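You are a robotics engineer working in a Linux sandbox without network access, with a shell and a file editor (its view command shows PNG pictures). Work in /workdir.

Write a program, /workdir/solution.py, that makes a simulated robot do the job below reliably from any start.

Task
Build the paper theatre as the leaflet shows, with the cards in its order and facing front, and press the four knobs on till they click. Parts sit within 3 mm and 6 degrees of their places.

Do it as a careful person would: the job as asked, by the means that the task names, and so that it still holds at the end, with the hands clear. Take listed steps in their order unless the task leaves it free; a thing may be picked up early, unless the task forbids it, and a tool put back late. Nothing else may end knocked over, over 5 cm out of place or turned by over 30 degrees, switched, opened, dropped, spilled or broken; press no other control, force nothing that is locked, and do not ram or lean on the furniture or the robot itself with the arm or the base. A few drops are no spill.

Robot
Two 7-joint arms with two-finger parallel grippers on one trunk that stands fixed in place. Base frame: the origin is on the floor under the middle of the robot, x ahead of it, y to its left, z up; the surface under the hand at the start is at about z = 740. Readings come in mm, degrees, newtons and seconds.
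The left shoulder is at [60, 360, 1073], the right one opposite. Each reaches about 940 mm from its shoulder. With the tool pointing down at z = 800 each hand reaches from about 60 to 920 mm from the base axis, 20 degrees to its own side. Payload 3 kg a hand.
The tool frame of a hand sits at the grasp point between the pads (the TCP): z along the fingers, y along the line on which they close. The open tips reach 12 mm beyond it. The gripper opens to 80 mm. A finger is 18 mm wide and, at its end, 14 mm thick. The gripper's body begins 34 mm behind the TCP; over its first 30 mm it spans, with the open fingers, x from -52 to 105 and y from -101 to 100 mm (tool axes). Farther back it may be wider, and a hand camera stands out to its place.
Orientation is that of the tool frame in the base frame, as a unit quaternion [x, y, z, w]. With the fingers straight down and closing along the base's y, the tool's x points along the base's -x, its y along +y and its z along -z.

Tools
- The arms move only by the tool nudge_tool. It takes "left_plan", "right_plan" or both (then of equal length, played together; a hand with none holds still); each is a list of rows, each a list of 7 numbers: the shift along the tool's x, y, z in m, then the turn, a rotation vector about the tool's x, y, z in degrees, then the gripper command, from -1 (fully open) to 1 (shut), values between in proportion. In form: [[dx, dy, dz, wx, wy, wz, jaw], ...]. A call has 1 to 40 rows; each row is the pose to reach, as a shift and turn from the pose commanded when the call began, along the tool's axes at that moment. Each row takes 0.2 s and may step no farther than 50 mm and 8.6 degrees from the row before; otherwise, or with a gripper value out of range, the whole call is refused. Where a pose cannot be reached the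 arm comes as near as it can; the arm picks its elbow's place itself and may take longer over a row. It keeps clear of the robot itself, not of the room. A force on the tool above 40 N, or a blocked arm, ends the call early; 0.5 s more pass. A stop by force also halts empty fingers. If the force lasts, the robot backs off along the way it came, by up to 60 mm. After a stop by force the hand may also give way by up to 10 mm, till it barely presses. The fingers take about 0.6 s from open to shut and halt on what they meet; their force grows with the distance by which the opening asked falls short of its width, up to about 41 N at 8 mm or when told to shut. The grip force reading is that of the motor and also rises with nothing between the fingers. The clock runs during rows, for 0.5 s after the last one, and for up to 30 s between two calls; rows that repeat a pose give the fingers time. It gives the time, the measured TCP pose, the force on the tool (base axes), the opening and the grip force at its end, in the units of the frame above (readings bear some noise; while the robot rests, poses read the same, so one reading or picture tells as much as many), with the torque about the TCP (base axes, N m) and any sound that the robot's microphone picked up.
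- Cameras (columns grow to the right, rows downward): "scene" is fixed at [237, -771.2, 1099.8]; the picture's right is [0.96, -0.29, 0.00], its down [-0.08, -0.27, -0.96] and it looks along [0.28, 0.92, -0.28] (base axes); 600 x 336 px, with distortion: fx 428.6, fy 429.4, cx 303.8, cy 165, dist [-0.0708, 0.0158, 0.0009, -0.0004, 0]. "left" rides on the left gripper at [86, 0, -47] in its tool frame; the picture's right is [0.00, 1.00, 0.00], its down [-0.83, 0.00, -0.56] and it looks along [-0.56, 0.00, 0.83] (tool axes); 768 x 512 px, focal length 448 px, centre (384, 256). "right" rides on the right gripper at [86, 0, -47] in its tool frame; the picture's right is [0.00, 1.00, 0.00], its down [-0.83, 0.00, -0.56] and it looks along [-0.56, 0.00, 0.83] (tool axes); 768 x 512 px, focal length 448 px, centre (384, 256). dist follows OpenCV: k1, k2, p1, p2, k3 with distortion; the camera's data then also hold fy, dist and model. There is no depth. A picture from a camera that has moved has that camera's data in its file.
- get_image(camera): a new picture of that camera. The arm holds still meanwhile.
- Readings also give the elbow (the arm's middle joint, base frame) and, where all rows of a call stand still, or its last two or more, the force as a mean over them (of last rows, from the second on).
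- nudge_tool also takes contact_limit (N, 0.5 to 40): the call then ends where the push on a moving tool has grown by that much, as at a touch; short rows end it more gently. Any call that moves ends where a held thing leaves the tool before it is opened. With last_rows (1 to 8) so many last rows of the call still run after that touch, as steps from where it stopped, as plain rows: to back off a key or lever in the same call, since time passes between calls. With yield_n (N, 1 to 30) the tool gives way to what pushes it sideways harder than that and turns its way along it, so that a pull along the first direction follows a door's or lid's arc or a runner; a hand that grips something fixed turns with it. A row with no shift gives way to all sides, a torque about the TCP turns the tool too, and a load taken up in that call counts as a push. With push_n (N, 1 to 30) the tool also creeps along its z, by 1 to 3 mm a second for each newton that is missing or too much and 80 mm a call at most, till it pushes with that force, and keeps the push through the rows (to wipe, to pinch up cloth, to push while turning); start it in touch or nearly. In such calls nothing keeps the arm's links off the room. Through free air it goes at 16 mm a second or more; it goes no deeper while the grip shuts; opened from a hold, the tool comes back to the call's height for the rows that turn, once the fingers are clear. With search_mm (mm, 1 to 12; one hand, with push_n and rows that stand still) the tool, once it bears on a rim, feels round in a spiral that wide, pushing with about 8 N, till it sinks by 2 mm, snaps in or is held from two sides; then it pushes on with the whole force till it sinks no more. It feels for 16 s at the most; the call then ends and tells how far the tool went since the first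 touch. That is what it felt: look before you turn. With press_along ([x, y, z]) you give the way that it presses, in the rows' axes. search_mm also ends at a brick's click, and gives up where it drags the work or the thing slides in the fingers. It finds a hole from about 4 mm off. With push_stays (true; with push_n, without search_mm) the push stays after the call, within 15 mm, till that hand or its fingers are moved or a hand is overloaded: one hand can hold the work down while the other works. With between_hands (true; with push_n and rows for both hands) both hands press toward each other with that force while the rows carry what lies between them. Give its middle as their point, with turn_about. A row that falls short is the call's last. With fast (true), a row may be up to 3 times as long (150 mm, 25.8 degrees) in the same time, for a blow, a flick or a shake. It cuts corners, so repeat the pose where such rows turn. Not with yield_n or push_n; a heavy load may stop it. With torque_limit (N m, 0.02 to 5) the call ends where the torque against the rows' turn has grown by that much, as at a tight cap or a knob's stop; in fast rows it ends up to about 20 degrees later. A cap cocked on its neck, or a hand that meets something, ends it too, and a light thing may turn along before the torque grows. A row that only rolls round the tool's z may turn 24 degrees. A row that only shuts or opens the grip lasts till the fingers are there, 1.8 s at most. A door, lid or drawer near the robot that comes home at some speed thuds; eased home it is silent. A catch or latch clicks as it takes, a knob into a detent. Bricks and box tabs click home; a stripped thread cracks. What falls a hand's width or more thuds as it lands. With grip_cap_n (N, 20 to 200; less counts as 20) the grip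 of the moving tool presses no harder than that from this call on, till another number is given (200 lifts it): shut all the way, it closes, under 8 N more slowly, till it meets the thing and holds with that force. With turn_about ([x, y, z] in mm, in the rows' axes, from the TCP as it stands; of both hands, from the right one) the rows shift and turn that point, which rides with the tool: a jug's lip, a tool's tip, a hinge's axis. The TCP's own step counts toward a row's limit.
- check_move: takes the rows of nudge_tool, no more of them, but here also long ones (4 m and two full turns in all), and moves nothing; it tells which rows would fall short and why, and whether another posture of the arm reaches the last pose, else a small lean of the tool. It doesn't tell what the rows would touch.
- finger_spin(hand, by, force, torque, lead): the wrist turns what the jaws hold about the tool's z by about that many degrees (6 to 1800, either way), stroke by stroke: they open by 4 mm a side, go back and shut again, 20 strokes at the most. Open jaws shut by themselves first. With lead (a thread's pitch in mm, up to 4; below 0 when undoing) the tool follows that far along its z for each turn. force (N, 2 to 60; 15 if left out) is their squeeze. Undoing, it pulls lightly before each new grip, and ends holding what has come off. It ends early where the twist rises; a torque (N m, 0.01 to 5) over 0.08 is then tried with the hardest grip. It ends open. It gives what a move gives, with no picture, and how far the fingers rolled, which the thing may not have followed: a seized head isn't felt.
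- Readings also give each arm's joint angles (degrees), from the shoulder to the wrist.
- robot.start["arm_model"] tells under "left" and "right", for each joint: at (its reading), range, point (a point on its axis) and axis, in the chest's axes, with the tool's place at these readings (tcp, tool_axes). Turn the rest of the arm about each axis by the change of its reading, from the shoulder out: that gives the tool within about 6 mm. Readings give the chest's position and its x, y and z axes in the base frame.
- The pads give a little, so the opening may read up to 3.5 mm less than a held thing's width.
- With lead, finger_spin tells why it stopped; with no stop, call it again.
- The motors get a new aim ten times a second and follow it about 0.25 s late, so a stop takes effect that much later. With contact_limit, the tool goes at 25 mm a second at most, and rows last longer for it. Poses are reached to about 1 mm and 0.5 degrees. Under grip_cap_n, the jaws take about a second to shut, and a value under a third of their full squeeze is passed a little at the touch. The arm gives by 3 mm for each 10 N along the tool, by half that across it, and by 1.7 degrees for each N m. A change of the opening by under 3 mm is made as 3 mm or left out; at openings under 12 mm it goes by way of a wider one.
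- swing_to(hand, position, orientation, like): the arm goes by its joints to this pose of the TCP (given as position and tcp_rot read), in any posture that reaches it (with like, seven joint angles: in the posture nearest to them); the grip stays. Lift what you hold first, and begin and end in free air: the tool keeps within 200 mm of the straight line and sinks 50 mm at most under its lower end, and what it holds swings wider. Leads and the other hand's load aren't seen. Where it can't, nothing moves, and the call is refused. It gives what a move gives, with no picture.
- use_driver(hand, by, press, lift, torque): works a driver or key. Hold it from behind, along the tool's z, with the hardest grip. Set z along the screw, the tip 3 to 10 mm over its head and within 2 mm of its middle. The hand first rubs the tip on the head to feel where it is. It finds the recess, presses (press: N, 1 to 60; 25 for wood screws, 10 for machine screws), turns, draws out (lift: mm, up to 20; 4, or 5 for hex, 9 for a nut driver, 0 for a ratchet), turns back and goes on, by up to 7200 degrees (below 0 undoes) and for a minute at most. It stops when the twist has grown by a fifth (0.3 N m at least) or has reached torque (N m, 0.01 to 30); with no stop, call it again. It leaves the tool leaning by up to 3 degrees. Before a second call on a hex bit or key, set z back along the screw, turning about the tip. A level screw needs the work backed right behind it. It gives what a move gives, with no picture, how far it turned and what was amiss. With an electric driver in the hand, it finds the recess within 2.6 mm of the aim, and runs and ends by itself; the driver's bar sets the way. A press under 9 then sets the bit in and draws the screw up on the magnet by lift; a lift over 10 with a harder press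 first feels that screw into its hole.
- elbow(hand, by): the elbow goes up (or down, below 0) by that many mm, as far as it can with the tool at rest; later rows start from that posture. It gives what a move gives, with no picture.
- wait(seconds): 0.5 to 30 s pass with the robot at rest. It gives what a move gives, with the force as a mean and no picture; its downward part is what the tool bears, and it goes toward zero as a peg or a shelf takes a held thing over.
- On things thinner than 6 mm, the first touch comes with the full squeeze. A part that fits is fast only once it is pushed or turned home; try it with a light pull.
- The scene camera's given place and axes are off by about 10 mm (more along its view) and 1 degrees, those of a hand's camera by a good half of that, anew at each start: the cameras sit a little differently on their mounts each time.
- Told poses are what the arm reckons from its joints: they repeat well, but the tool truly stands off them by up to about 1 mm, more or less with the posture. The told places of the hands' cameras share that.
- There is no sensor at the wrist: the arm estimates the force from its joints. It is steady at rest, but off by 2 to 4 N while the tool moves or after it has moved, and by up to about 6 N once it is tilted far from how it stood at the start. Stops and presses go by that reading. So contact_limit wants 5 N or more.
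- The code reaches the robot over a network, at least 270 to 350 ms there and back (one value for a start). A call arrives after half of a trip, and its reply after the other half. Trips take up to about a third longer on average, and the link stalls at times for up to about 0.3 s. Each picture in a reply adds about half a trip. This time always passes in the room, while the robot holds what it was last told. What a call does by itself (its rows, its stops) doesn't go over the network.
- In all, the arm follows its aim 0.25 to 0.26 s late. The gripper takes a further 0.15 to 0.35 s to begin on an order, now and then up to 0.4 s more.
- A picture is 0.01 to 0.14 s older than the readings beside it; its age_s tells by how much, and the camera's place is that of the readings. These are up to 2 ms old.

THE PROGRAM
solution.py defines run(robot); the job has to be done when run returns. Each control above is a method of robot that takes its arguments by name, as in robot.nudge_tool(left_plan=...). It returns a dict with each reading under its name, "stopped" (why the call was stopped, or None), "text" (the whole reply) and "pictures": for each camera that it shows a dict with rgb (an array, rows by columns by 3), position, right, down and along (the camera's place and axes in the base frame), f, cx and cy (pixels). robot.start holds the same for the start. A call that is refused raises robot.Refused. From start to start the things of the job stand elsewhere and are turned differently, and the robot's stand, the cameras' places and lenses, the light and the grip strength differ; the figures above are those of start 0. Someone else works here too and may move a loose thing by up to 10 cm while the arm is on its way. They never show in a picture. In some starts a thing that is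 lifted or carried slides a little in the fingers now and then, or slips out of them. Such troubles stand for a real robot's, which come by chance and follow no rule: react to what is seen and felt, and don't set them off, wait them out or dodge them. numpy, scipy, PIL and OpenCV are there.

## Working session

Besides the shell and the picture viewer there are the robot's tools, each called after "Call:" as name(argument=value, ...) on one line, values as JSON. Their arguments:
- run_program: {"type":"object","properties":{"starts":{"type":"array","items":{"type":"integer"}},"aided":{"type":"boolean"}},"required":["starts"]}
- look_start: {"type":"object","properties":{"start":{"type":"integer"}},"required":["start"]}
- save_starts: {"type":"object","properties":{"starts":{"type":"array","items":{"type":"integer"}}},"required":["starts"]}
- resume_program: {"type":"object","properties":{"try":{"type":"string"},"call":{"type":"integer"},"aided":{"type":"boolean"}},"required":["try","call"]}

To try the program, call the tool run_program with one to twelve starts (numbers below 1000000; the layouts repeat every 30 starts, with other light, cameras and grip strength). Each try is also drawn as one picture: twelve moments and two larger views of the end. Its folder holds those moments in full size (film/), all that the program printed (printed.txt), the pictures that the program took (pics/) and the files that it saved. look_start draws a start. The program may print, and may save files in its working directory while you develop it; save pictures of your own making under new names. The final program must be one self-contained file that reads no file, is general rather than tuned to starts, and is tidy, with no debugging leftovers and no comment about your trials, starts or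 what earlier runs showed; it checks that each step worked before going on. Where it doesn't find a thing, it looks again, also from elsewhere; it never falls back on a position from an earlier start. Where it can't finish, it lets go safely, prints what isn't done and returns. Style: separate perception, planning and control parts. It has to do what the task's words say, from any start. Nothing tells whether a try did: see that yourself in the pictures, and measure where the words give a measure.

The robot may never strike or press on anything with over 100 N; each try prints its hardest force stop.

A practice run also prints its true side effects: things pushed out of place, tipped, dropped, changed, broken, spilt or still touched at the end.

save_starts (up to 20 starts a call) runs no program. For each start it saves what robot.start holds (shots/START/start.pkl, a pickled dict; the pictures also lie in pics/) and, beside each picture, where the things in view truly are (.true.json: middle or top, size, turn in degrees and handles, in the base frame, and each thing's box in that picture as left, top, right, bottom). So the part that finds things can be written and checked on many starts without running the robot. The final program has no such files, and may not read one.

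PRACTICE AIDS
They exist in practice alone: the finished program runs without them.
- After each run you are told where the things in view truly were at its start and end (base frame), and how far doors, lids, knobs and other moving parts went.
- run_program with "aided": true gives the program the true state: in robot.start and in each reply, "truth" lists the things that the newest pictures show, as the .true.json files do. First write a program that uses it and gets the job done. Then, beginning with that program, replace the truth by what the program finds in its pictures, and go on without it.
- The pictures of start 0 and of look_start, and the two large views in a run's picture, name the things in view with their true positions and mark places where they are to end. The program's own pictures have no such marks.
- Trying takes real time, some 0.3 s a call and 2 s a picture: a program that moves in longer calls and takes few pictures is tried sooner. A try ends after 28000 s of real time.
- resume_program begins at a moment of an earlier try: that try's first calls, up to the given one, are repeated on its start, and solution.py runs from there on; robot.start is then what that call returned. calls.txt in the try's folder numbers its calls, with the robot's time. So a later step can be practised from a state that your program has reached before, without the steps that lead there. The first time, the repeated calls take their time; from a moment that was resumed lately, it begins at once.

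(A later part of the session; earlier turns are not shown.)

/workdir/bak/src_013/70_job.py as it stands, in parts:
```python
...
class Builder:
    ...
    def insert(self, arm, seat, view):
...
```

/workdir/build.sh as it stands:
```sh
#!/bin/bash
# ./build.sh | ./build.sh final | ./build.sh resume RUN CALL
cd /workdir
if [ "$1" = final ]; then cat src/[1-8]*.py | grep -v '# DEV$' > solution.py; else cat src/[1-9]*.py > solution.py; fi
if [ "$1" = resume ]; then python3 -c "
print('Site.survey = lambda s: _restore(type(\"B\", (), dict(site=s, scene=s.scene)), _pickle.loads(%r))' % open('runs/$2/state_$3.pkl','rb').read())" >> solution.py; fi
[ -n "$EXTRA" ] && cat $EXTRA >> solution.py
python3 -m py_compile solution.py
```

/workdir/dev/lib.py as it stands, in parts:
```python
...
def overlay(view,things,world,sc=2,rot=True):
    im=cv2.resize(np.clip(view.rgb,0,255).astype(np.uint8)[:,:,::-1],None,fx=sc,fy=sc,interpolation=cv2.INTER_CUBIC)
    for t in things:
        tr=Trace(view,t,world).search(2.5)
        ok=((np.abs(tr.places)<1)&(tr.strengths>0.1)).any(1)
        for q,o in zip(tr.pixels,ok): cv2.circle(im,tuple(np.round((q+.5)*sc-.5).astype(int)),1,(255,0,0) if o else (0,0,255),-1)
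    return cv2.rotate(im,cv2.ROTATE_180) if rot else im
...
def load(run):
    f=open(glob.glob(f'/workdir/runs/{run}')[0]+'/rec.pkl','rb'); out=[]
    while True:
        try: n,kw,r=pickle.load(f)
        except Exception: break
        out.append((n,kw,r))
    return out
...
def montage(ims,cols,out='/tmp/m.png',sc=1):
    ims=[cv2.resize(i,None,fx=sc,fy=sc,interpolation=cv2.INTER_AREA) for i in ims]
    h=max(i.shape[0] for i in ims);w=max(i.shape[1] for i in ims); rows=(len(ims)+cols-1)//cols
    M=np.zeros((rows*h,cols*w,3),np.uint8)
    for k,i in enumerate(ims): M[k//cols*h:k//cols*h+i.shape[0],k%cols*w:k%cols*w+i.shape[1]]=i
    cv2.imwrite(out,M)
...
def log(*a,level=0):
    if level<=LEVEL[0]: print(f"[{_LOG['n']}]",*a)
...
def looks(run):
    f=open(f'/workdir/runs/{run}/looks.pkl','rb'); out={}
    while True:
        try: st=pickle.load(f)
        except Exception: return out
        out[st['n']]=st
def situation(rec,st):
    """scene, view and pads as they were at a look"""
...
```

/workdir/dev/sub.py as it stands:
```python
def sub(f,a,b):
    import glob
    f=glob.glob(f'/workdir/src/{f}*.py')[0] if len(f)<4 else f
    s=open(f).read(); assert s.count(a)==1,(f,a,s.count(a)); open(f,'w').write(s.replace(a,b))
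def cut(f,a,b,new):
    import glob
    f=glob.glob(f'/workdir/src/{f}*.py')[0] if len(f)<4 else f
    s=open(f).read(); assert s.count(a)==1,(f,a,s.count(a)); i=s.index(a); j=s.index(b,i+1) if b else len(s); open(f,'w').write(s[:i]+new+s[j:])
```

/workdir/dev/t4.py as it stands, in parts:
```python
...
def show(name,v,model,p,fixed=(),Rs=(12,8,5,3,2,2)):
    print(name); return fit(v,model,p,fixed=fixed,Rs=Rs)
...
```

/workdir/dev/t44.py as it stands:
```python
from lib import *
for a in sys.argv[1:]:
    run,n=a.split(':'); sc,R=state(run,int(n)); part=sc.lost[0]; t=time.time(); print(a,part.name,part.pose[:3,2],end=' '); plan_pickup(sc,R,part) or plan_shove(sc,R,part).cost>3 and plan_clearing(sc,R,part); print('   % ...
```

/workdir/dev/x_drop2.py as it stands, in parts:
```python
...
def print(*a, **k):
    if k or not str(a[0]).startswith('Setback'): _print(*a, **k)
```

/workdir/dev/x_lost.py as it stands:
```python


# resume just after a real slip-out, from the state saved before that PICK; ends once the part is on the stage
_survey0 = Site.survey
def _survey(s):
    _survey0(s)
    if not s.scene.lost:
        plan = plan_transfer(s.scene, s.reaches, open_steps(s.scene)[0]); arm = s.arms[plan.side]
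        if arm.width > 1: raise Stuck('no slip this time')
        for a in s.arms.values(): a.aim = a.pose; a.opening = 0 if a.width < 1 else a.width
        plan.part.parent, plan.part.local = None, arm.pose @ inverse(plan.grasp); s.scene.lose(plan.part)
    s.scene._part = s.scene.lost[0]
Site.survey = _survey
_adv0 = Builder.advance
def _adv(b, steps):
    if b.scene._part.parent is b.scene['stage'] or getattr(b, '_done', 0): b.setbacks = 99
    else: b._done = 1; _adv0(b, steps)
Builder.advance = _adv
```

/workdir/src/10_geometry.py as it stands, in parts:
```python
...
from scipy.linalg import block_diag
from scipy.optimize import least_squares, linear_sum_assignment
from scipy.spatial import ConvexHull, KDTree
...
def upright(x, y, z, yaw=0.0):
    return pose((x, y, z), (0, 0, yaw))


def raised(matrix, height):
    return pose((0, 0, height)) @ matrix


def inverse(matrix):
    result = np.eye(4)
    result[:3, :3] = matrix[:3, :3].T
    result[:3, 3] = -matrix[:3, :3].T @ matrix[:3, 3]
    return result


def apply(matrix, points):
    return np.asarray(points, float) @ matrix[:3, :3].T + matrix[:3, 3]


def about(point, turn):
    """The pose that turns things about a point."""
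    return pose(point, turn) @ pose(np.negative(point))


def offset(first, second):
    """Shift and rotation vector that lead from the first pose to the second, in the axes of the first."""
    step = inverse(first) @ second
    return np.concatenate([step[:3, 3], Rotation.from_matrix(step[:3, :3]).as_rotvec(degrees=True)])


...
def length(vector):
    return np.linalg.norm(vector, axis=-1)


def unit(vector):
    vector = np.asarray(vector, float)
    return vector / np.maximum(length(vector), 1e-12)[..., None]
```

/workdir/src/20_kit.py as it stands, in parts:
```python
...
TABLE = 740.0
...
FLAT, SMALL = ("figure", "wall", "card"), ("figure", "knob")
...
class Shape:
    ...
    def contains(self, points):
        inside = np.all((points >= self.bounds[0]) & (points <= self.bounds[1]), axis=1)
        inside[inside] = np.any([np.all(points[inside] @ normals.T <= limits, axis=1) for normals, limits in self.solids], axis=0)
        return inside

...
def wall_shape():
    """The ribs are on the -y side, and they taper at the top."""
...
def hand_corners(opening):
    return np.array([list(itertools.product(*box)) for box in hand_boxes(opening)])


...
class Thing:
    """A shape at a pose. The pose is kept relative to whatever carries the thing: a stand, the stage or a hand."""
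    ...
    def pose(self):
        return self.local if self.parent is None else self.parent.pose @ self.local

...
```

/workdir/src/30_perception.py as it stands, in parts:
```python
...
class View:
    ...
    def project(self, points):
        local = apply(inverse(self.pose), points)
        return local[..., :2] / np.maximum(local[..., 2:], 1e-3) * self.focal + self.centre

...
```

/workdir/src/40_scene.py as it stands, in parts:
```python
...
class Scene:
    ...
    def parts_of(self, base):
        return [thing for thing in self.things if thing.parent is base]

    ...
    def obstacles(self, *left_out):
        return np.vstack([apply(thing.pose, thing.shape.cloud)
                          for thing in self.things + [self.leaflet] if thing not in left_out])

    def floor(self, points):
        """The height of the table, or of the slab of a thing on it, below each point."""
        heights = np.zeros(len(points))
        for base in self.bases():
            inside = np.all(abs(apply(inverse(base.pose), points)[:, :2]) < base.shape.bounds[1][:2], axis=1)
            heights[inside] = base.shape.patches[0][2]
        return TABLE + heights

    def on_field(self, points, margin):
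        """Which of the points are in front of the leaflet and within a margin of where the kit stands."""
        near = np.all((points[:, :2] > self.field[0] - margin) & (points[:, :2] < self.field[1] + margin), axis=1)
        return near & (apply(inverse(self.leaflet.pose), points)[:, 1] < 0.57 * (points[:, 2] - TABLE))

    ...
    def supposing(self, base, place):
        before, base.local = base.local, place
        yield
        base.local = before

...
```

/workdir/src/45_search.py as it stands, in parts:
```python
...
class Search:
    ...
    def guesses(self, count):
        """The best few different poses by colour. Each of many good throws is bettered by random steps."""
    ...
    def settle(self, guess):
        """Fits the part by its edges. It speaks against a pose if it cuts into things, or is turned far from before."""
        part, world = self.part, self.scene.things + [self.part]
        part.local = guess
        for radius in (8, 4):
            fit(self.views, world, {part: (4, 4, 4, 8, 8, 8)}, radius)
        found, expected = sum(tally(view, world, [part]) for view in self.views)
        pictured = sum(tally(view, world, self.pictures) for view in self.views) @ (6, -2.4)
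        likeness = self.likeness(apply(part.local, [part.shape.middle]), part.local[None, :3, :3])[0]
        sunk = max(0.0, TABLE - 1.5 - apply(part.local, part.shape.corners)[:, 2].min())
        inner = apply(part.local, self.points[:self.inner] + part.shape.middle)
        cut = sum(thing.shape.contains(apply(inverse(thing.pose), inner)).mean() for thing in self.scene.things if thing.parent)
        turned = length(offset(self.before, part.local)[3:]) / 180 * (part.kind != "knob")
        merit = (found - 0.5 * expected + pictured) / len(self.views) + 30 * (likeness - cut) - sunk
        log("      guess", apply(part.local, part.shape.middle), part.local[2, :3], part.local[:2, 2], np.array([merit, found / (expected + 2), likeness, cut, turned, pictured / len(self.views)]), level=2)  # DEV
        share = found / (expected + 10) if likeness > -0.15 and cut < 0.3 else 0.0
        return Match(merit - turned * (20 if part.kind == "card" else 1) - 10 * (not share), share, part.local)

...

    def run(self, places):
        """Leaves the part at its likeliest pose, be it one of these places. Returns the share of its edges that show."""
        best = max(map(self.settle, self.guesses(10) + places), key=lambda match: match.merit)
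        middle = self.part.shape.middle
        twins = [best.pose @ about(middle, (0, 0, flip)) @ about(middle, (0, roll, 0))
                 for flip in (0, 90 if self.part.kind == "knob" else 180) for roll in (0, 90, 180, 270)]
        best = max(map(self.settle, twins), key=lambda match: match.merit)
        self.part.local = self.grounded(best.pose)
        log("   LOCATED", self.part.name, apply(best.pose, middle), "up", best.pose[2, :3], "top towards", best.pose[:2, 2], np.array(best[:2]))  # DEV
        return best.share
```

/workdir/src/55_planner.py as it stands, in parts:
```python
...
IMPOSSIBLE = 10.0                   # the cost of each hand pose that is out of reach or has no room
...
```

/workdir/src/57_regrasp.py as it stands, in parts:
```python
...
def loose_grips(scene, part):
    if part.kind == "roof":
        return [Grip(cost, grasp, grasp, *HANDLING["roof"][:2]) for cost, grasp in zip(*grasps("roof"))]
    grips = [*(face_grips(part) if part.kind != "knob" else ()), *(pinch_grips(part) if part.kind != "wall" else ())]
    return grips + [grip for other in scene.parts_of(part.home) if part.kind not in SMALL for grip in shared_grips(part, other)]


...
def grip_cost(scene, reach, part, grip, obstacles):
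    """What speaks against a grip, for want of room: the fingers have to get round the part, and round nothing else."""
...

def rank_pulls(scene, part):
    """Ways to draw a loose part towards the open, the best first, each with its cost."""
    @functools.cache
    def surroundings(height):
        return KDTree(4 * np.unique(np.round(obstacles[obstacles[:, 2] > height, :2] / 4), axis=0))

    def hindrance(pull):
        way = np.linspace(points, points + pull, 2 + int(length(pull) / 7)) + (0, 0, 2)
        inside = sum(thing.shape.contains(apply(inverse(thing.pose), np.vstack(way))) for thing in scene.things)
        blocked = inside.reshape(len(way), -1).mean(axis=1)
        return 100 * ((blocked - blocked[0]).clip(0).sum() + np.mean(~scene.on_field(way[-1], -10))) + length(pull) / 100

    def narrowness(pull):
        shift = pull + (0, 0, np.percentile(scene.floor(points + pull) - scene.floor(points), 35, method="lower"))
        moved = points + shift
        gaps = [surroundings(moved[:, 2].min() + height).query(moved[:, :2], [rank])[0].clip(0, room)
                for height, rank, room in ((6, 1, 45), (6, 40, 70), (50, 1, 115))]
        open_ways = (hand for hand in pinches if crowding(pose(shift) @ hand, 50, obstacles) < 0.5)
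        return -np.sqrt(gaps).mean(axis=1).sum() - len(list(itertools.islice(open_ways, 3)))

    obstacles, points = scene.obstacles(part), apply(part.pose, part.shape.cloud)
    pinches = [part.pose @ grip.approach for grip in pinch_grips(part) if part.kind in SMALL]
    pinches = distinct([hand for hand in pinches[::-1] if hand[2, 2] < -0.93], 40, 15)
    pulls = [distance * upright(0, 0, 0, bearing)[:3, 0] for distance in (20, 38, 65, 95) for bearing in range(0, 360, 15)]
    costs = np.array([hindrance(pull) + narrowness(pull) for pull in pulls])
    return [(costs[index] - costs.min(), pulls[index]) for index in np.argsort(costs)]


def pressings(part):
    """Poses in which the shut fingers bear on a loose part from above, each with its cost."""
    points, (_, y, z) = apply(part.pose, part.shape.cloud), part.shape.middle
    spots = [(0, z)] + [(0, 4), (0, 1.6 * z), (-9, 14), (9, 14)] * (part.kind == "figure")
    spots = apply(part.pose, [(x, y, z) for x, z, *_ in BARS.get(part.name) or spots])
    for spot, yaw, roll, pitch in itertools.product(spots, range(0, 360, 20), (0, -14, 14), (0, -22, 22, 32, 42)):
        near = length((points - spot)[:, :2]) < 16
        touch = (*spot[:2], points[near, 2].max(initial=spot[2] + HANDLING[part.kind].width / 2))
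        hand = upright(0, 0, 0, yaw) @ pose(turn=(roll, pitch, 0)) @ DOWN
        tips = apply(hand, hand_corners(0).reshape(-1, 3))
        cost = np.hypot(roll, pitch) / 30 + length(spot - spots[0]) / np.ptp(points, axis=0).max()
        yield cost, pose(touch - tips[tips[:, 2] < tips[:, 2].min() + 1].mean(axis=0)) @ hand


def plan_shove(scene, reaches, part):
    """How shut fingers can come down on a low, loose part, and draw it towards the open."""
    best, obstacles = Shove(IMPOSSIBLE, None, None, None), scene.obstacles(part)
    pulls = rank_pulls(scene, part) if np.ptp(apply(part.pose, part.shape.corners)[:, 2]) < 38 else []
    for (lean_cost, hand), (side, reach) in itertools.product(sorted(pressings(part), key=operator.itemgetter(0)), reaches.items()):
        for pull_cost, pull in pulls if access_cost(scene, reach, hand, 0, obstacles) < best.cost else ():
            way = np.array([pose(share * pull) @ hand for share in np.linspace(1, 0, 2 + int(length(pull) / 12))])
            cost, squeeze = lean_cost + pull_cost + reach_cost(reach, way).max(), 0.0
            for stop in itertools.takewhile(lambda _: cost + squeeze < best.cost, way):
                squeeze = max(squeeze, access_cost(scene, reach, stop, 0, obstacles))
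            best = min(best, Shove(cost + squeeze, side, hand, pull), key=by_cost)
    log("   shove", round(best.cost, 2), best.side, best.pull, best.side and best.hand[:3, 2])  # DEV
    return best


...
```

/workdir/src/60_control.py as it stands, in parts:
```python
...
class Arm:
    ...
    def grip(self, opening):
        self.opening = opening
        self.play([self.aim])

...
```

View /tmp/m.png

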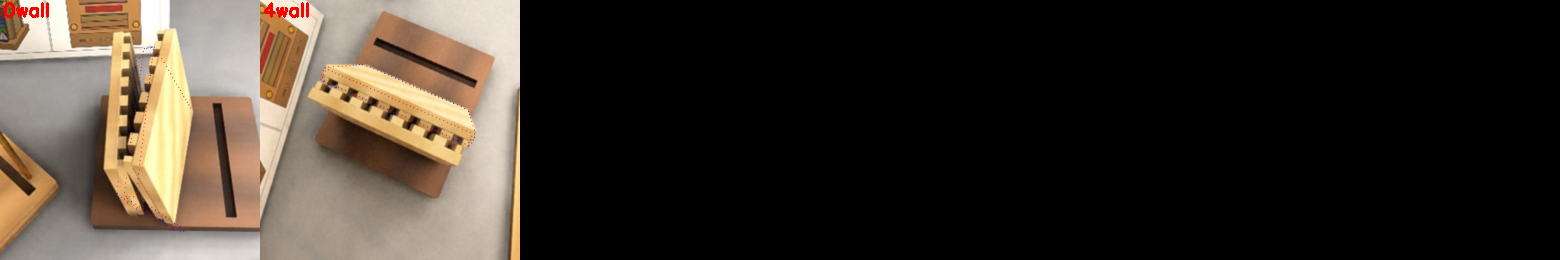

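```bash
cd /workdir/dev; LV=2 python3 t38.py '^4wall' '^0wall' | cut -c1-130 | grep -B8 LOCATED; grep -h "DROP wall" ../runs/019_start[04]/log.txt; grep -h "LOCATED wall\|pickup" ../runs/029_start162/log.txt ../runs/027*/log.txt | grep -A1 "LOCATED wall" | cut -c1-150 | head -30
```

```text
[0]       guess [ 631.89 -169.91  802.43] [-0.93  0.37 -0.05] [-0.97  0.23] [8.03 0.55 0.21 0.02 0.52 0.  ]
[0]       guess [ 631.19 -172.9   799.02] [ 0.07  0.4  -0.92] [-0.02 -0.4 ] [-1.49  0.48  0.07  0.1   0.98  0.  ]
[0]       guess [ 631.54 -169.67  803.72] [0.93 0.36 0.02] [ 0.97 -0.23] [7.83 0.58 0.15 0.04 0.51 0.  ]
[0]       guess [ 631.67 -171.93  803.45] [-0.04  0.36  0.93] [0.03 0.37] [2.4  0.49 0.13 0.04 0.12 0.  ]
[0]       guess [ 631.58 -169.79  803.14] [ 0.91 -0.41 -0.07] [-0.97  0.21] [-2.35  0.45  0.15  0.06  0.91  0.  ]
[0]       guess [ 630.67 -170.85  802.77] [ 0.08 -0.38  0.92] [0.01 0.39] [-12.02   0.35   0.09   0.06   1.     0.  ]
[0]       guess [ 631.47 -169.62  803.73] [-0.92 -0.39  0.03] [ 0.98 -0.19] [-3.57  0.42  0.17  0.04  0.92  0.  ]
[0]       guess [ 631.4  -169.73  803.23] [-0.07 -0.38 -0.92] [-0.01 -0.39] [-8.67  0.39  0.1   0.06  0.88  0.  ]
[0]    LOCATED wall [ 631.89 -169.91  802.43] up [-0.93  0.37 -0.05] top towards [-0.97  0.23] [7.51 0.52]
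--
[0]       guess [ 626.48 -172.75  798.84] [-0.05  0.36  0.93] [-0.01  0.36] [-0.94  0.41  0.11  0.    0.12  0.  ]
[0]       guess [ 628.39 -173.57  796.94] [-0.92  0.38 -0.07] [-0.99  0.13] [-0.21  0.43  0.1   0.    0.54  0.  ]
[0]       guess [ 626.21 -171.38  800.16] [ 0.06  0.33 -0.94] [ 0.02 -0.34] [-1.35  0.4   0.1   0.    0.98  0.  ]
[0]       guess [ 627.29 -172.44  802.05] [0.93 0.38 0.05] [ 0.99 -0.1 ] [-5.12  0.37  0.06  0.    0.49  0.  ]
[0]       guess [ 626.3  -172.72  796.94] [ 0.07 -0.36  0.93] [-0.02  0.37] [-10.37   0.33   0.12   0.     0.96   0.  ]
[0]       guess [ 626.8  -172.21  796.44] [-0.93 -0.35  0.08] [ 0.99 -0.12] [-9.19  0.35  0.07  0.    0.95  0.  ]
[0]       guess [ 625.65 -171.74  799.67] [-0.07 -0.35 -0.94] [ 0.03 -0.35] [-9.91  0.32  0.12  0.    0.89  0.  ]
[0]       guess [ 628.53 -172.33  797.04] [ 0.93 -0.35 -0.06] [-0.99  0.12] [-6.59  0.37  0.13  0.    0.9   0.  ]
[0]    LOCATED wall [ 628.39 -173.57  796.94] up [-0.92  0.38 -0.07] top towards [-0.99  0.13] [-0.75  0.41]
--
[0]       guess [ 671.59 -368.8   805.59] [-0.03  0.45  0.89] [0.09 0.44] [11.21  0.63  0.17  0.    0.14  0.  ]
[0]       guess [ 670.25 -368.97  806.78] [-0.89  0.46 -0.08] [-0.97  0.25] [2.14 0.47 0.11 0.   0.54 0.  ]
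[0]       guess [ 672.07 -369.48  805.97] [ 0.    0.44 -0.9 ] [-0.11 -0.43] [13.83  0.67  0.2   0.    1.    0.  ]
[0]       guess [ 669.96 -368.73  806.56] [0.89 0.46 0.07] [ 0.97 -0.25] [2.48 0.48 0.11 0.   0.49 0.  ]
[0]       guess [ 670.18 -370.31  802.55] [ 0.06 -0.49  0.87] [0.07 0.49] [-15.22   0.31   0.09   0.04   0.98   0.  ]
[0]       guess [ 668.75 -368.94  805.23] [-0.86 -0.5   0.07] [ 0.97 -0.21] [-19.93   0.28   0.07   0.02   0.91   0.  ]
[0]       guess [ 671.67 -368.45  805.47] [-0.03 -0.46 -0.89] [-0.09 -0.45] [-12.38   0.35   0.16   0.08   0.86   0.  ]
[0]       guess [ 670.17 -369.36  806.03] [ 0.87 -0.49 -0.09] [-0.97  0.23] [-17.95   0.3    0.08   0.     0.88   0.  ]
[0]    LOCATED wall [ 672.07 -369.48  805.97] up [ 0.    0.44 -0.9 ] top towards [-0.11 -0.43] [12.84  0.64]
--
[0]       guess [ 672.16 -369.95  810.89] [ 0.    0.41 -0.91] [-0.1 -0.4] [7.37 0.61 0.02 0.   0.01 0.  ]
[0]       guess [ 670.74 -368.62  809.71] [0.9  0.44 0.02] [ 0.97 -0.25] [-0.73  0.49 -0.01  0.    0.51  0.  ]
[0]       guess [ 672.73 -369.88  805.73] [0.01 0.43 0.9 ] [0.12 0.42] [3.81 0.54 0.04 0.   1.   0.  ]
[0]       guess [ 672.95 -369.38  808.79] [-0.9   0.44  0.03] [-0.97  0.26] [1.8  0.5  0.06 0.   0.51 0.  ]
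[0]       guess [ 672.34 -369.08  812.12] [-0.   -0.42 -0.91] [-0.11 -0.41] [-11.42   0.39   0.03   0.     1.     0.  ]
[0]       guess [ 674.1  -369.33  811.19] [ 0.9  -0.44 -0.01] [-0.97  0.25] [-14.69   0.36   0.03   0.     1.     0.  ]
[0]       guess [ 672.23 -369.41  811.05] [ 0.01 -0.44  0.9 ] [0.1  0.43] [-14.33   0.36   0.04   0.     1.     0.  ]
[0]       guess [ 672.23 -368.82  812.24] [-0.89 -0.45 -0.04] [ 0.97 -0.26] [-11.76   0.38   0.07   0.     1.     0.  ]
[0]    LOCATED wall [ 672.16 -369.95  810.89] up [ 0.    0.41 -0.91] top towards [-0.1 -0.4] [7.35 0.59]
[120] DROP wall 103 112 120 [([638.0, -147.0, 801.0], -92.0, 7), ([633.0, -175.0, 809.0], 77.0, 14)]
[146] DROP wall 129 138 146 [([680.0, -345.0, 801.0], -105.0, 7), ([671.0, -371.0, 807.0], 75.0, 23)]
[139]    LOCATED wall [ 657.66 -150.1   800.47] up [-0.    0.05  1.  ] top towards [ 0.   -0.05] [31.18  0.84]
[147]    LOCATED wall [ 657.87 -150.11  800.22] up [-0.    0.05  1.  ] top towards [ 0.   -0.05] [33.39  0.84]
[60]    pickup 5.13 ('left', array([  0.  , -11.5 , -11.  , -69.28, -69.28, -69.28]), 0, 40)
--
[247]    LOCATED wall [ 617.33 -119.68  788.51] up [-0.   -0.58  0.81] top towards [-0.01 -0.58] [40.54  0.91]
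[255]    LOCATED wall [ 617.14 -119.97  788.92] up [-0.   -0.58  0.81] top towards [-0.01 -0.58] [34.05  0.9 ]
[255]    pickup 2.51 ('right', array([ -52.58,   -2.5 , -102.03,  -23.49,    0.  , -178.46]), 0, 32)
[279]    LOCATED wall [ 591.35 -130.81  792.71] up [-0.02 -0.67 -0.74] top towards [-0.02  0.67] [15.38  0.56]
[287]    LOCATED wall [ 590.25 -125.72  797.15] up [ 0.   -0.57 -0.82] top towards [-0.    0.57] [51.32  0.81]
[287]    pickup 5.04 ('left', array([  32.9 ,   -2.5 ,   -8.33,   -0.  , -165.  ,   -0.  ]), 0, 32)
--
[398]    LOCATED wall [ 658.78 -218.15  800.23] up [0.   0.04 1.  ] top towards [0.   0.04] [29.22  0.87]
[406]    LOCATED wall [ 658.72 -218.37  800.63] up [-0.    0.05  1.  ] top towards [-0.    0.05] [27.41  0.81]
[433]    pickup 4.32 ('left', array([ 66.5 ,   0.  , -26.42,  -0.  , -90.  ,  -0.  ]), -15, 24)
--
[240]    LOCATED wall [ 864.06 -198.91  760.73] up [0. 1. 0.] top towards [-0.28 -0.96] [36.54  0.86]
[248]    LOCATED wall [ 864.26 -199.09  760.51] up [-0.  1. -0.] top towards [-0.28 -0.96] [37.46  0.86]
[248]    pickup 20.0 None
--
[386]    LOCATED wall [760.86 -83.29 767.54] up [-0.    0.88  0.48] top towards [-0.25  0.84] [37.02  0.84]
[394]    LOCATED wall [760.66 -83.25 767.26] up [0.   0.88 0.48] top towards [-0.25  0.84] [40.02  0.81]
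[394]    pickup 4.5 ('right', array([  19.44,   -2.5 , -102.  ,    0.  ,    0.  ,    0.  ]), 30, 50)
--
[300]    LOCATED wall [ 640.38 -490.85  756.01] up [ 0.01 -0.99 -0.16] top towards [-0.34 -0.93] [65.26  0.9 ]
[308]    LOCATED wall [ 640.07 -491.    756.  ] up [ 0.01 -0.99 -0.16] top towards [-0.34 -0.93] [74.87  0.88]
[308]    pickup 20.0 None
[323]    LOCATED wall [ 630.27 -447.14  758.47] up [ 0.   -0.98 -0.21] top towards [-0.3  -0.93] [68.29  0.92]
[331]    LOCATED wall [ 630.19 -447.27  758.37] up [ 0.01 -0.98 -0.21] top towards [-0.3  -0.93] [69.07  0.9 ]
[331]    pickup 20.0 None
[346]    LOCATED wall [ 624.91 -412.76  761.23] up [-0. -1.  0.] top towards [-0.3  -0.95] [65.96  0.91]
```

```bash
cd /workdir/dev; cat > t53.py <<'E'
from lib import *
ims=[]
for tag,a,b in (('4wall',138,147),('0wall',112,121)):
    run,n,kind,name,local,locs=pickle.load(open(f'cases/{tag}.pkl','rb')); rec=load(run); L=looks(run)
    S=[situation(rec,L[n]) for n in L if a<n<b]; sc=S[0][0]; V=[s[1] for s in S]
    for t,l in zip(sc.things,locs): t.local=l
    part=Thing('wall',wall_shape(),local); other=sc.parts_of(sc['wall stand']); print([offset(o.seat,o.local) for o in other])
    for v in V:
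        im=overlay(v,[part]+other,sc.things+[part],rot=False); c=v.project(apply(part.pose,part.shape.middle))*2
        ims.append(cv2.getRectSubPix(im,(480,480),tuple(map(float,c)))[::-1,::-1])
montage(ims,4)
E
python3 t53.py
```

```text
[array([-0.18, -0.7 ,  0.03, -6.78, -0.02, -0.04])]
[array([-0.21, -0.58,  0.11, -6.83, -0.06, -0.2 ])]
```

View /tmp/m.png

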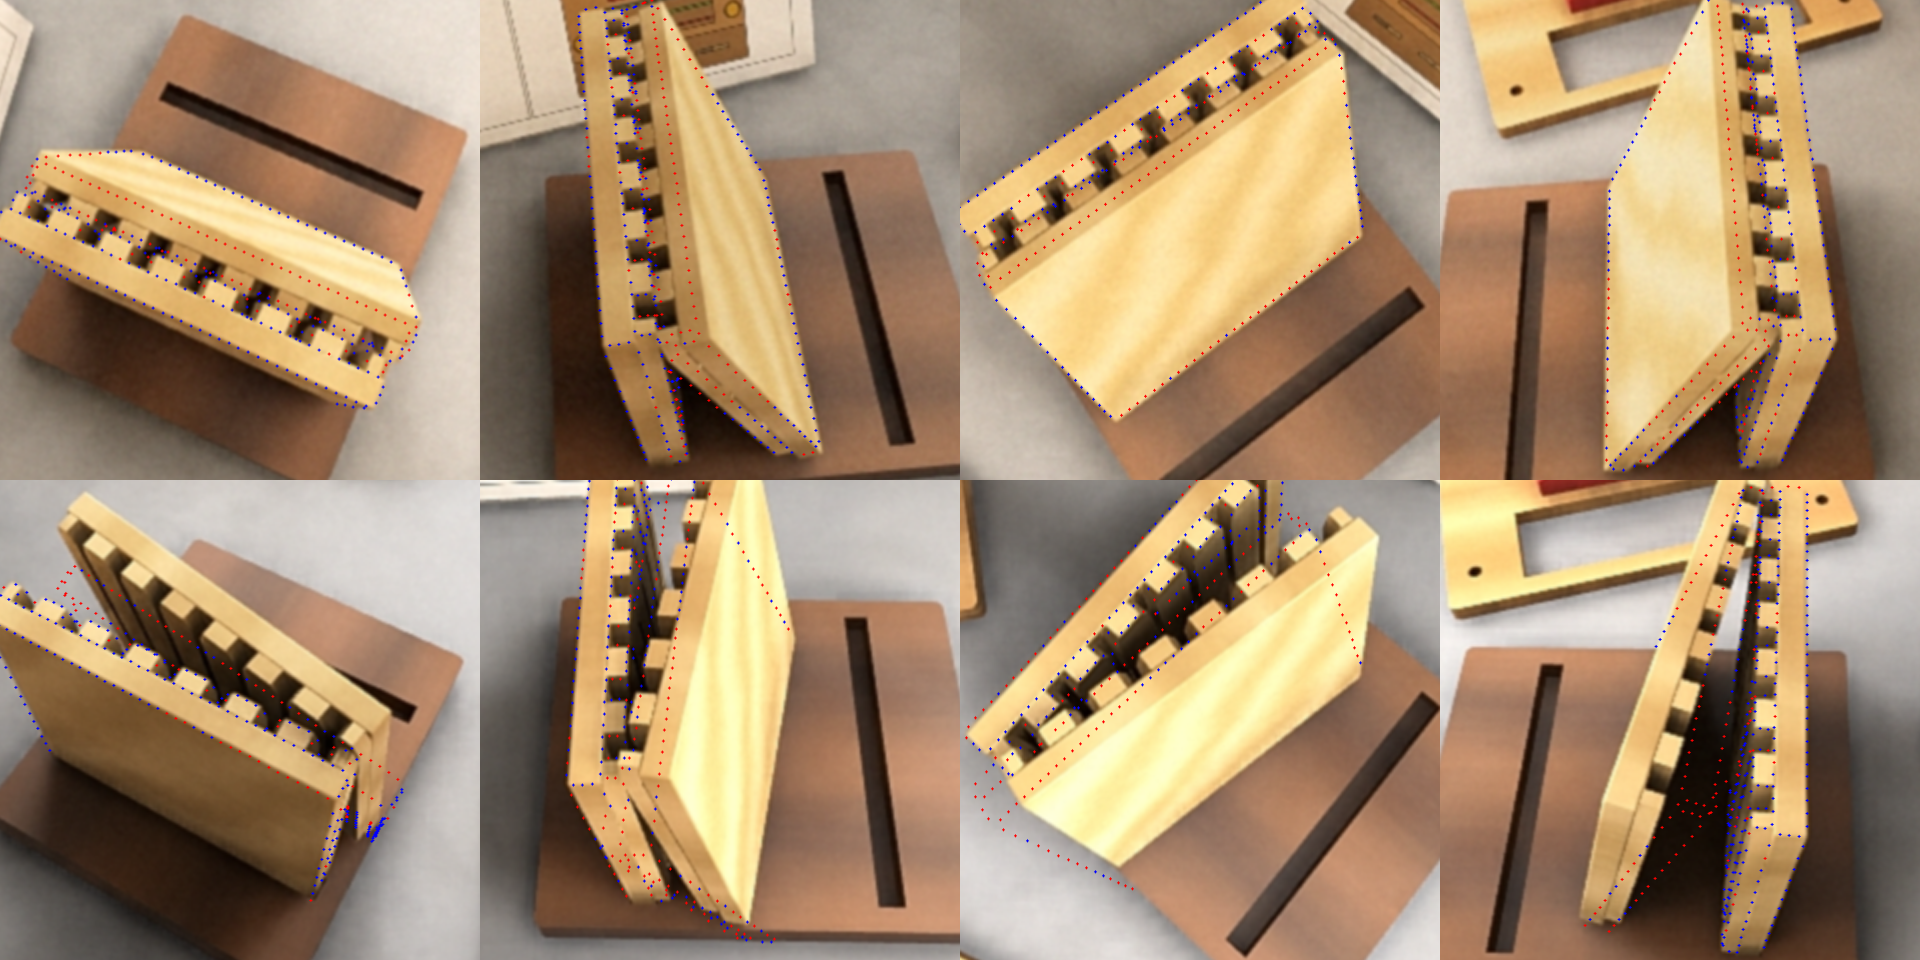

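```bash
cd /workdir/dev; cat > e.py <<'E'
from sub import *
cut('45','    def run(self, places):','        self.part.local = self.grounded','''    def jolted(self, place):
        """A random pose near this one, in which the part rests on a level edge."""
        shape = self.part.shape
        place = place @ pose(self.random.normal(0, 4, 3)) @ about(shape.middle, self.random.normal(0, 7, 3))
        axis = min(place[:3, :3].T, key=lambda axis: abs(axis[2]))
        place = about(apply(place, shape.middle), np.degrees(np.cross(axis, unit(axis * (1, 1, 0))))) @ place
        points = apply(place, shape.cloud)
        return raised(place, max(self.scene.floor(points) - points[:, 2]))

    def twins(self, place):
        """The poses in which the part has about the same outline as in this one."""
        middle, flips = self.part.shape.middle, (0, 90 if self.part.kind == "knob" else 180)
        return [place @ about(middle, (0, 0, flip)) @ about(middle, (0, roll, 0)) for flip in flips for roll in (0, 90, 180, 270)]

    def best_of(self, guesses):
        return max(map(self.settle, guesses), key=lambda match: match.merit)

    def run(self, places):
        """Leaves the part at its likeliest pose, be it one of these places. Returns the share of its edges that show."""
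        best = self.best_of(self.twins(self.best_of(self.guesses(10) + places).pose))
        for _ in range(4):
            if 0.3 < best.share < 0.72:
                best = self.best_of([best.pose] + [self.jolted(best.pose) for _ in range(20)])
                best = self.best_of(self.twins(best.pose))
''')
sub('45','apply(best.pose, middle)','apply(best.pose, self.part.shape.middle)')
sub('45','(20 if part.kind == "card" else 1)','(1 if part.kind in SMALL else 16)')
E
python3 e.py; python3 t38.py wall 12boat 12cloud
```

```text
0wall 7 | 4v 0.85 err 31 tilt 14 7s | 4v 0.81 err 31 tilt 14 4s
12boat 0 | 4v 0.36 err 419 tilt 98 8s | 4v 0.80 err 0 tilt 0 3s
12wall 39 | 4v 0.80 err 1 tilt 39 4s | 4v 0.79 err 1 tilt 39 4s
12cloud 4 | 4v 0.86 err 2 tilt 4 4s | 4v 0.88 err 2 tilt 4 3s
2wall 86 | 4v 0.90 err 2 tilt 86 4s
3wall 3 | 4v 0.85 err 2 tilt 2 4s | 4v 0.77 err 2 tilt 3 4s
4wall 7 | 4v 0.85 err 29 tilt 23 7s | 4v 0.80 err 29 tilt 23 4s
9wall 81 | 4v 0.82 err 2 tilt 81 4s | 4v 0.84 err 2 tilt 81 4s
```

```bash
cd /workdir; cd dev; cat t40.py; python3 t40.py wall 2>&1 | cut -c1-200
```

```text
from lib import *
import re
recs={}
for f in sorted(glob.glob('cases/*.pkl')):
    tag=os.path.basename(f)[:-4]
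    if sys.argv[1:] and not any(re.search(a,tag) for a in sys.argv[1:]): continue
    run,n,kind,name,P,locs=pickle.load(open(f,'rb'))
    if run not in recs: recs={run:(load(run),looks(run),pickle.load(open(glob.glob(f'/workdir/runs/{run}/state*')[0],'rb')))}
    rec,L,st=recs[run]; sc=situation(rec,L[n])[0]; sc.leaflet=Thing('leaflet',leaflet_shape(),st['leaflet']); sc.field=st['field']
    for t,l in zip(sc.things,locs): t.local=l
    part=Thing(kind,figure_shape(FIGURE_PROFILES[name]) if kind=='figure' else globals()[kind+'_shape'](),P,name=name)
    part.home=sc[next(k for k in STANDS if STANDS[k].part==kind)]
    R={s:Reach(s,rec[0][2]) for s in OTHER}; t=time.time(); print(tag,round(np.degrees(np.arccos(P[2,2].clip(-1,1)))),end=' '); r=plan_pickup(sc,R,part) or plan_shove(sc,R,part)
    if time.time()-t>5: print('   %.0fs'%(time.time()-t))
0wall 14 [0]    pickup 3.62 ('right', array([  59.99,   -2.5 , -102.54,   23.49,   -0.  , -178.46]), -15, 25)
   6s
12wall 39 [0]    pickup 2.36 ('right', array([  21.6,   -2.5, -112. ,   -0. ,   -0. , -180. ]), -15, 34)
2wall 86 [0]    pickup 7.21 ('left', array([  54.  ,   -2.5 ,  -93.8 ,  127.28,   -0.  , -127.28]), 42, 47)
3wall 3 [0]    pickup 1.74 ('right', array([   0. ,   -2.5, -102. ,   -0. ,   -0. , -180. ]), 0, 30)
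4wall 23 [0]    pickup 3.03 ('right', array([   0. ,   -2.5, -116. ,   -0. ,   -0. , -180. ]), -23, 64)
9wall 81 [0]    pickup inf None
[0]    shove 1.28 right [ 17.32 -10.     0.  ] [ 0.16  0.19 -0.97]
   5s
```

```bash
cd /workdir; cd dev; cat > e.py <<'E'
from sub import *
sub('10','least_squares, linear_sum_assignment','least_squares, linear_sum_assignment, linprog')
cut('57','def rank_pulls(scene, part):','def pressings','''def bed(scene, part, place):
    """The plane on which a part comes to rest at a place, as a pose below its middle. It tips over the edges of slabs."""
    points, middle = apply(place, part.shape.cloud), apply(place, part.shape.middle)
    levers = np.insert((points - middle)[:, :2], 2, 1, axis=1)
    slope_x, slope_y, height = linprog((0, 0, 1), -levers, -scene.floor(points), bounds=(None, None)).x
    return pose((*middle[:2], height), np.degrees(np.arctan((slope_y, -slope_x, 0))))


class Pulls:
    """Judges the ways to draw a loose part over the table, so that the fingers get room round it or under an edge."""

    def __init__(self, scene, reaches, part):
        self.scene, self.part, self.obstacles = scene, part, scene.obstacles(part)
        self.reach = min(reaches.values(), key=lambda reach: length(reach.shoulder - part.pose[:3, 3]))
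        self.bedded = inverse(bed(scene, part, part.pose)) @ part.pose
        self.grips = loose_grips(scene, part)
        np.random.default_rng(0).shuffle(self.grips)
        self.hands = np.array([apply(grip.approach, hand_corners(round(grip.opening))) for grip in self.grips])

    def hindrance(self, pull):
        """How much is in the way. Beside the kit, unknown things may lie on the table."""
        points = apply(self.part.pose, self.part.shape.cloud)
        way = np.linspace(points, apply(self.result(pull), self.part.shape.cloud), 2 + int(length(pull) / 7))
        way[..., 2] = way[..., 2].max(axis=0) + 2
        inside = sum(thing.shape.contains(apply(inverse(thing.pose), np.vstack(way))) for thing in self.scene.things)
        blocked = inside.reshape(len(way), -1).mean(axis=1)
        astray = sum(np.mean(self.scene.on_field(way[0], margin)) - np.mean(self.scene.on_field(way[-1], margin)) for margin in (-10, 20, 50))
        return 100 * (blocked - blocked[0]).clip(0).sum() + 5 * astray + length(pull) / 100

    def result(self, pull):
        return bed(self.scene, self.part, pose(pull) @ self.part.pose) @ self.bedded

    def openness(self, place):
        """How far low things and tall things are from a place."""
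        points, total = apply(place, self.part.shape.corners), 0.0
        for height, rank, room in ((6, 1, 45), (6, 40, 70), (50, 1, 115)):
            cells = np.unique(np.round(self.obstacles[self.obstacles[:, 2] > points[:, 2].min() + height, :2] / 4), axis=0)
            total += np.sqrt(KDTree(4 * cells).query(points[:, :2], [rank])[0].clip(0, room)).mean()
        return total

    def chances(self, place):
        """How many of some random grips that clear the table would have room at a place, up to six."""
        heights = (self.hands @ place[2, :3]).min(axis=2) + place[2, 3] - TABLE
        clear = np.flatnonzero((heights[:, :-6].min(axis=1) > 6) & (heights[:, -6:].min(axis=1) > 0.5))
        with self.scene.supposing(self.part, place):
            costs = (grip_cost(self.scene, self.reach, self.part, self.grips[index], self.obstacles) for index in clear[:80])
            return len(list(itertools.islice((cost for cost in costs if cost < 4), 6)))

    def ranked(self):
        """The pulls with their costs, the best first."""
        pulls = [distance * upright(0, 0, 0, bearing)[:3, 0] for distance in range(12, 110, 12) for bearing in range(0, 360, 15)]
        costs = np.array([self.hindrance(pull) for pull in pulls])
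        for index in np.flatnonzero(costs < IMPOSSIBLE):
            place = self.result(pulls[index])
            costs[index] -= self.openness(place) + 2.5 * np.sqrt(self.chances(place))
        log("   pulls", [(pulls[i][:2].round().tolist(), self.chances(self.result(pulls[i]))) for i in np.argsort(costs)[:4]])  # DEV
        return [(costs[index] - costs.min(), pulls[index]) for index in np.argsort(costs)]


''')
sub('57','rank_pulls(scene, part) if','Pulls(scene, reaches, part).ranked() if')
E
python3 e.py; python3 t40.py 9wall;  grep -l "pickup 20.0" ../runs/027*/log.txt;  python3 t44.py 033_start15:47 032_start15:79 032_start11:490
```

```text
9wall 81 [0]    pickup inf None
[0]    pulls [([18.0, 31.0], 6), ([9.0, 35.0], 6), ([12.0, 46.0], 6), ([0.0, 48.0], 6)]
[0]    shove 2.04 right [18.   31.18  0.  ] [-0.35  0.13 -0.93]
   14s
../runs/027_start12/log.txt
../runs/027_start17/log.txt
../runs/027_start3/log.txt
../runs/027_start4/log.txt
../runs/027_start9/log.txt
033_start15:47 boat [-0.93  0.38 -0.  ] [0]    pickup inf None
[0]    pulls [([-59.0, 59.0], 6), ([-42.0, 24.0], 6), ([-24.0, -42.0], 4), ([-12.0, -46.0], 4)]
[0]    shove 0.44 right [-59.4  59.4   0. ] [ 0.  0. -1.]
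   23s
032_start15:79 boat [-0.97  0.23  0.  ] [0]    pickup inf None
[0]    pulls [([-93.0, -25.0], 2), ([12.0, -21.0], 3), ([18.0, -31.0], 3), ([-76.0, 76.0], 4)]
[0]    shove 1.33 left [-92.73 -24.85   0.  ] [ 0.17  0.41 -0.9 ]
   25s
032_start11:490 knob [0.79 0.62 0.  ] [0]    pickup inf None
[0]    pulls [([51.0, -51.0], 6), ([36.0, -62.0], 6), ([21.0, 12.0], 0), ([10.0, 6.0], 0)]
[0]    shove 0.01 right [ 50.91 -50.91   0.  ] [ 0.  0. -1.]
   10s
```

```bash
cd /workdir/dev; cat > e.py <<'E'
from sub import *
sub('57','return 100 * (blocked - blocked[0])','return 300 * (blocked - blocked[0])')
E
python3 e.py; for r in 027_start12 027_start17 027_start3 027_start4 027_start9; do echo $r $(grep -B1 "pickup 20.0" ../runs/$r/log.txt | grep LOCATED | awk '{print $1,$3}'); done; python3 t44.py 032_start11:490; ls ../runs/018_start141/state* ../runs/024*/state* ../runs/026*/state* | tr '\n' ' '
```

```text
027_start12 [62] house [86] house [111] house [136] house
027_start17 [248] wall
027_start3 [87] knob [172] knob [197] knob [286] house [311] house
027_start4 [308] wall [331] wall [354] wall [377] wall [452] sky [474] sky [496] sky
027_start9 [60] boat [83] boat [108] boat
032_start11:490 knob [0.79 0.62 0.  ] [0]    pickup inf None
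[0]    pulls [([21.0, 12.0], 0), ([10.0, 6.0], 0), ([12.0, -3.0], 0), ([12.0, 3.0], 0)]
[0]    shove 0.01 right [20.78 12.    0.  ] [ 0.  0. -1.]
   10s
../runs/018_start141/state_102.pkl ../runs/018_start141/state_118.pkl ../runs/018_start141/state_34.pkl ../runs/018_start141/state_50.pkl ../runs/018_start141/state_56.pkl ../runs/018_start141/state_62.pkl ../runs/018_start141/state_83.pkl ../runs/024_start141/state_0.pkl ../runs/024_start141/state_35.pkl ../runs/024_start141/state_51.pkl ../runs/026_start141/state_16.pkl 
```

```bash
cd /workdir/dev; python3 t44.py 026_start141:16 027_start17:248 027_start4:308 027_start4:354 027_start4:452 2>&1 | grep -v pickup; cd ..; EXTRA=dev/x_lost.py ./build.sh resume 018_start141 118
```

```text
[0]    pulls [([0.0, 24.0], 0), ([-9.0, 35.0], 0), ([9.0, 35.0], 0), ([0.0, 36.0], 0)]
[0]    shove 0.0 right [ 0. 24.  0.] [ 0.  0. -1.]
   30s
   1s
[0]    pulls [([-30.0, 52.0], 0), ([-36.0, 62.0], 0), ([-42.0, 73.0], 0), ([-59.0, 59.0], 0)]
[0]    shove 0.0 right [-30.    51.96   0.  ] [ 0.  0. -1.]
   25s
[0]    pulls [([-24.0, 0.0], 0), ([-23.0, -6.0], 0), ([-12.0, -3.0], 0), ([-8.0, -8.0], 0)]
[0]    shove 0.0 right [-24.   0.   0.] [ 0.  0. -1.]
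   16s
[0]    pulls [([-42.0, 24.0], 1), ([-34.0, 34.0], 1), ([-42.0, 42.0], 1), ([-60.0, 0.0], 0)]
[0]    shove 0.04 left [-41.57  24.     0.  ] [ 0.  0. -1.]
   18s
```

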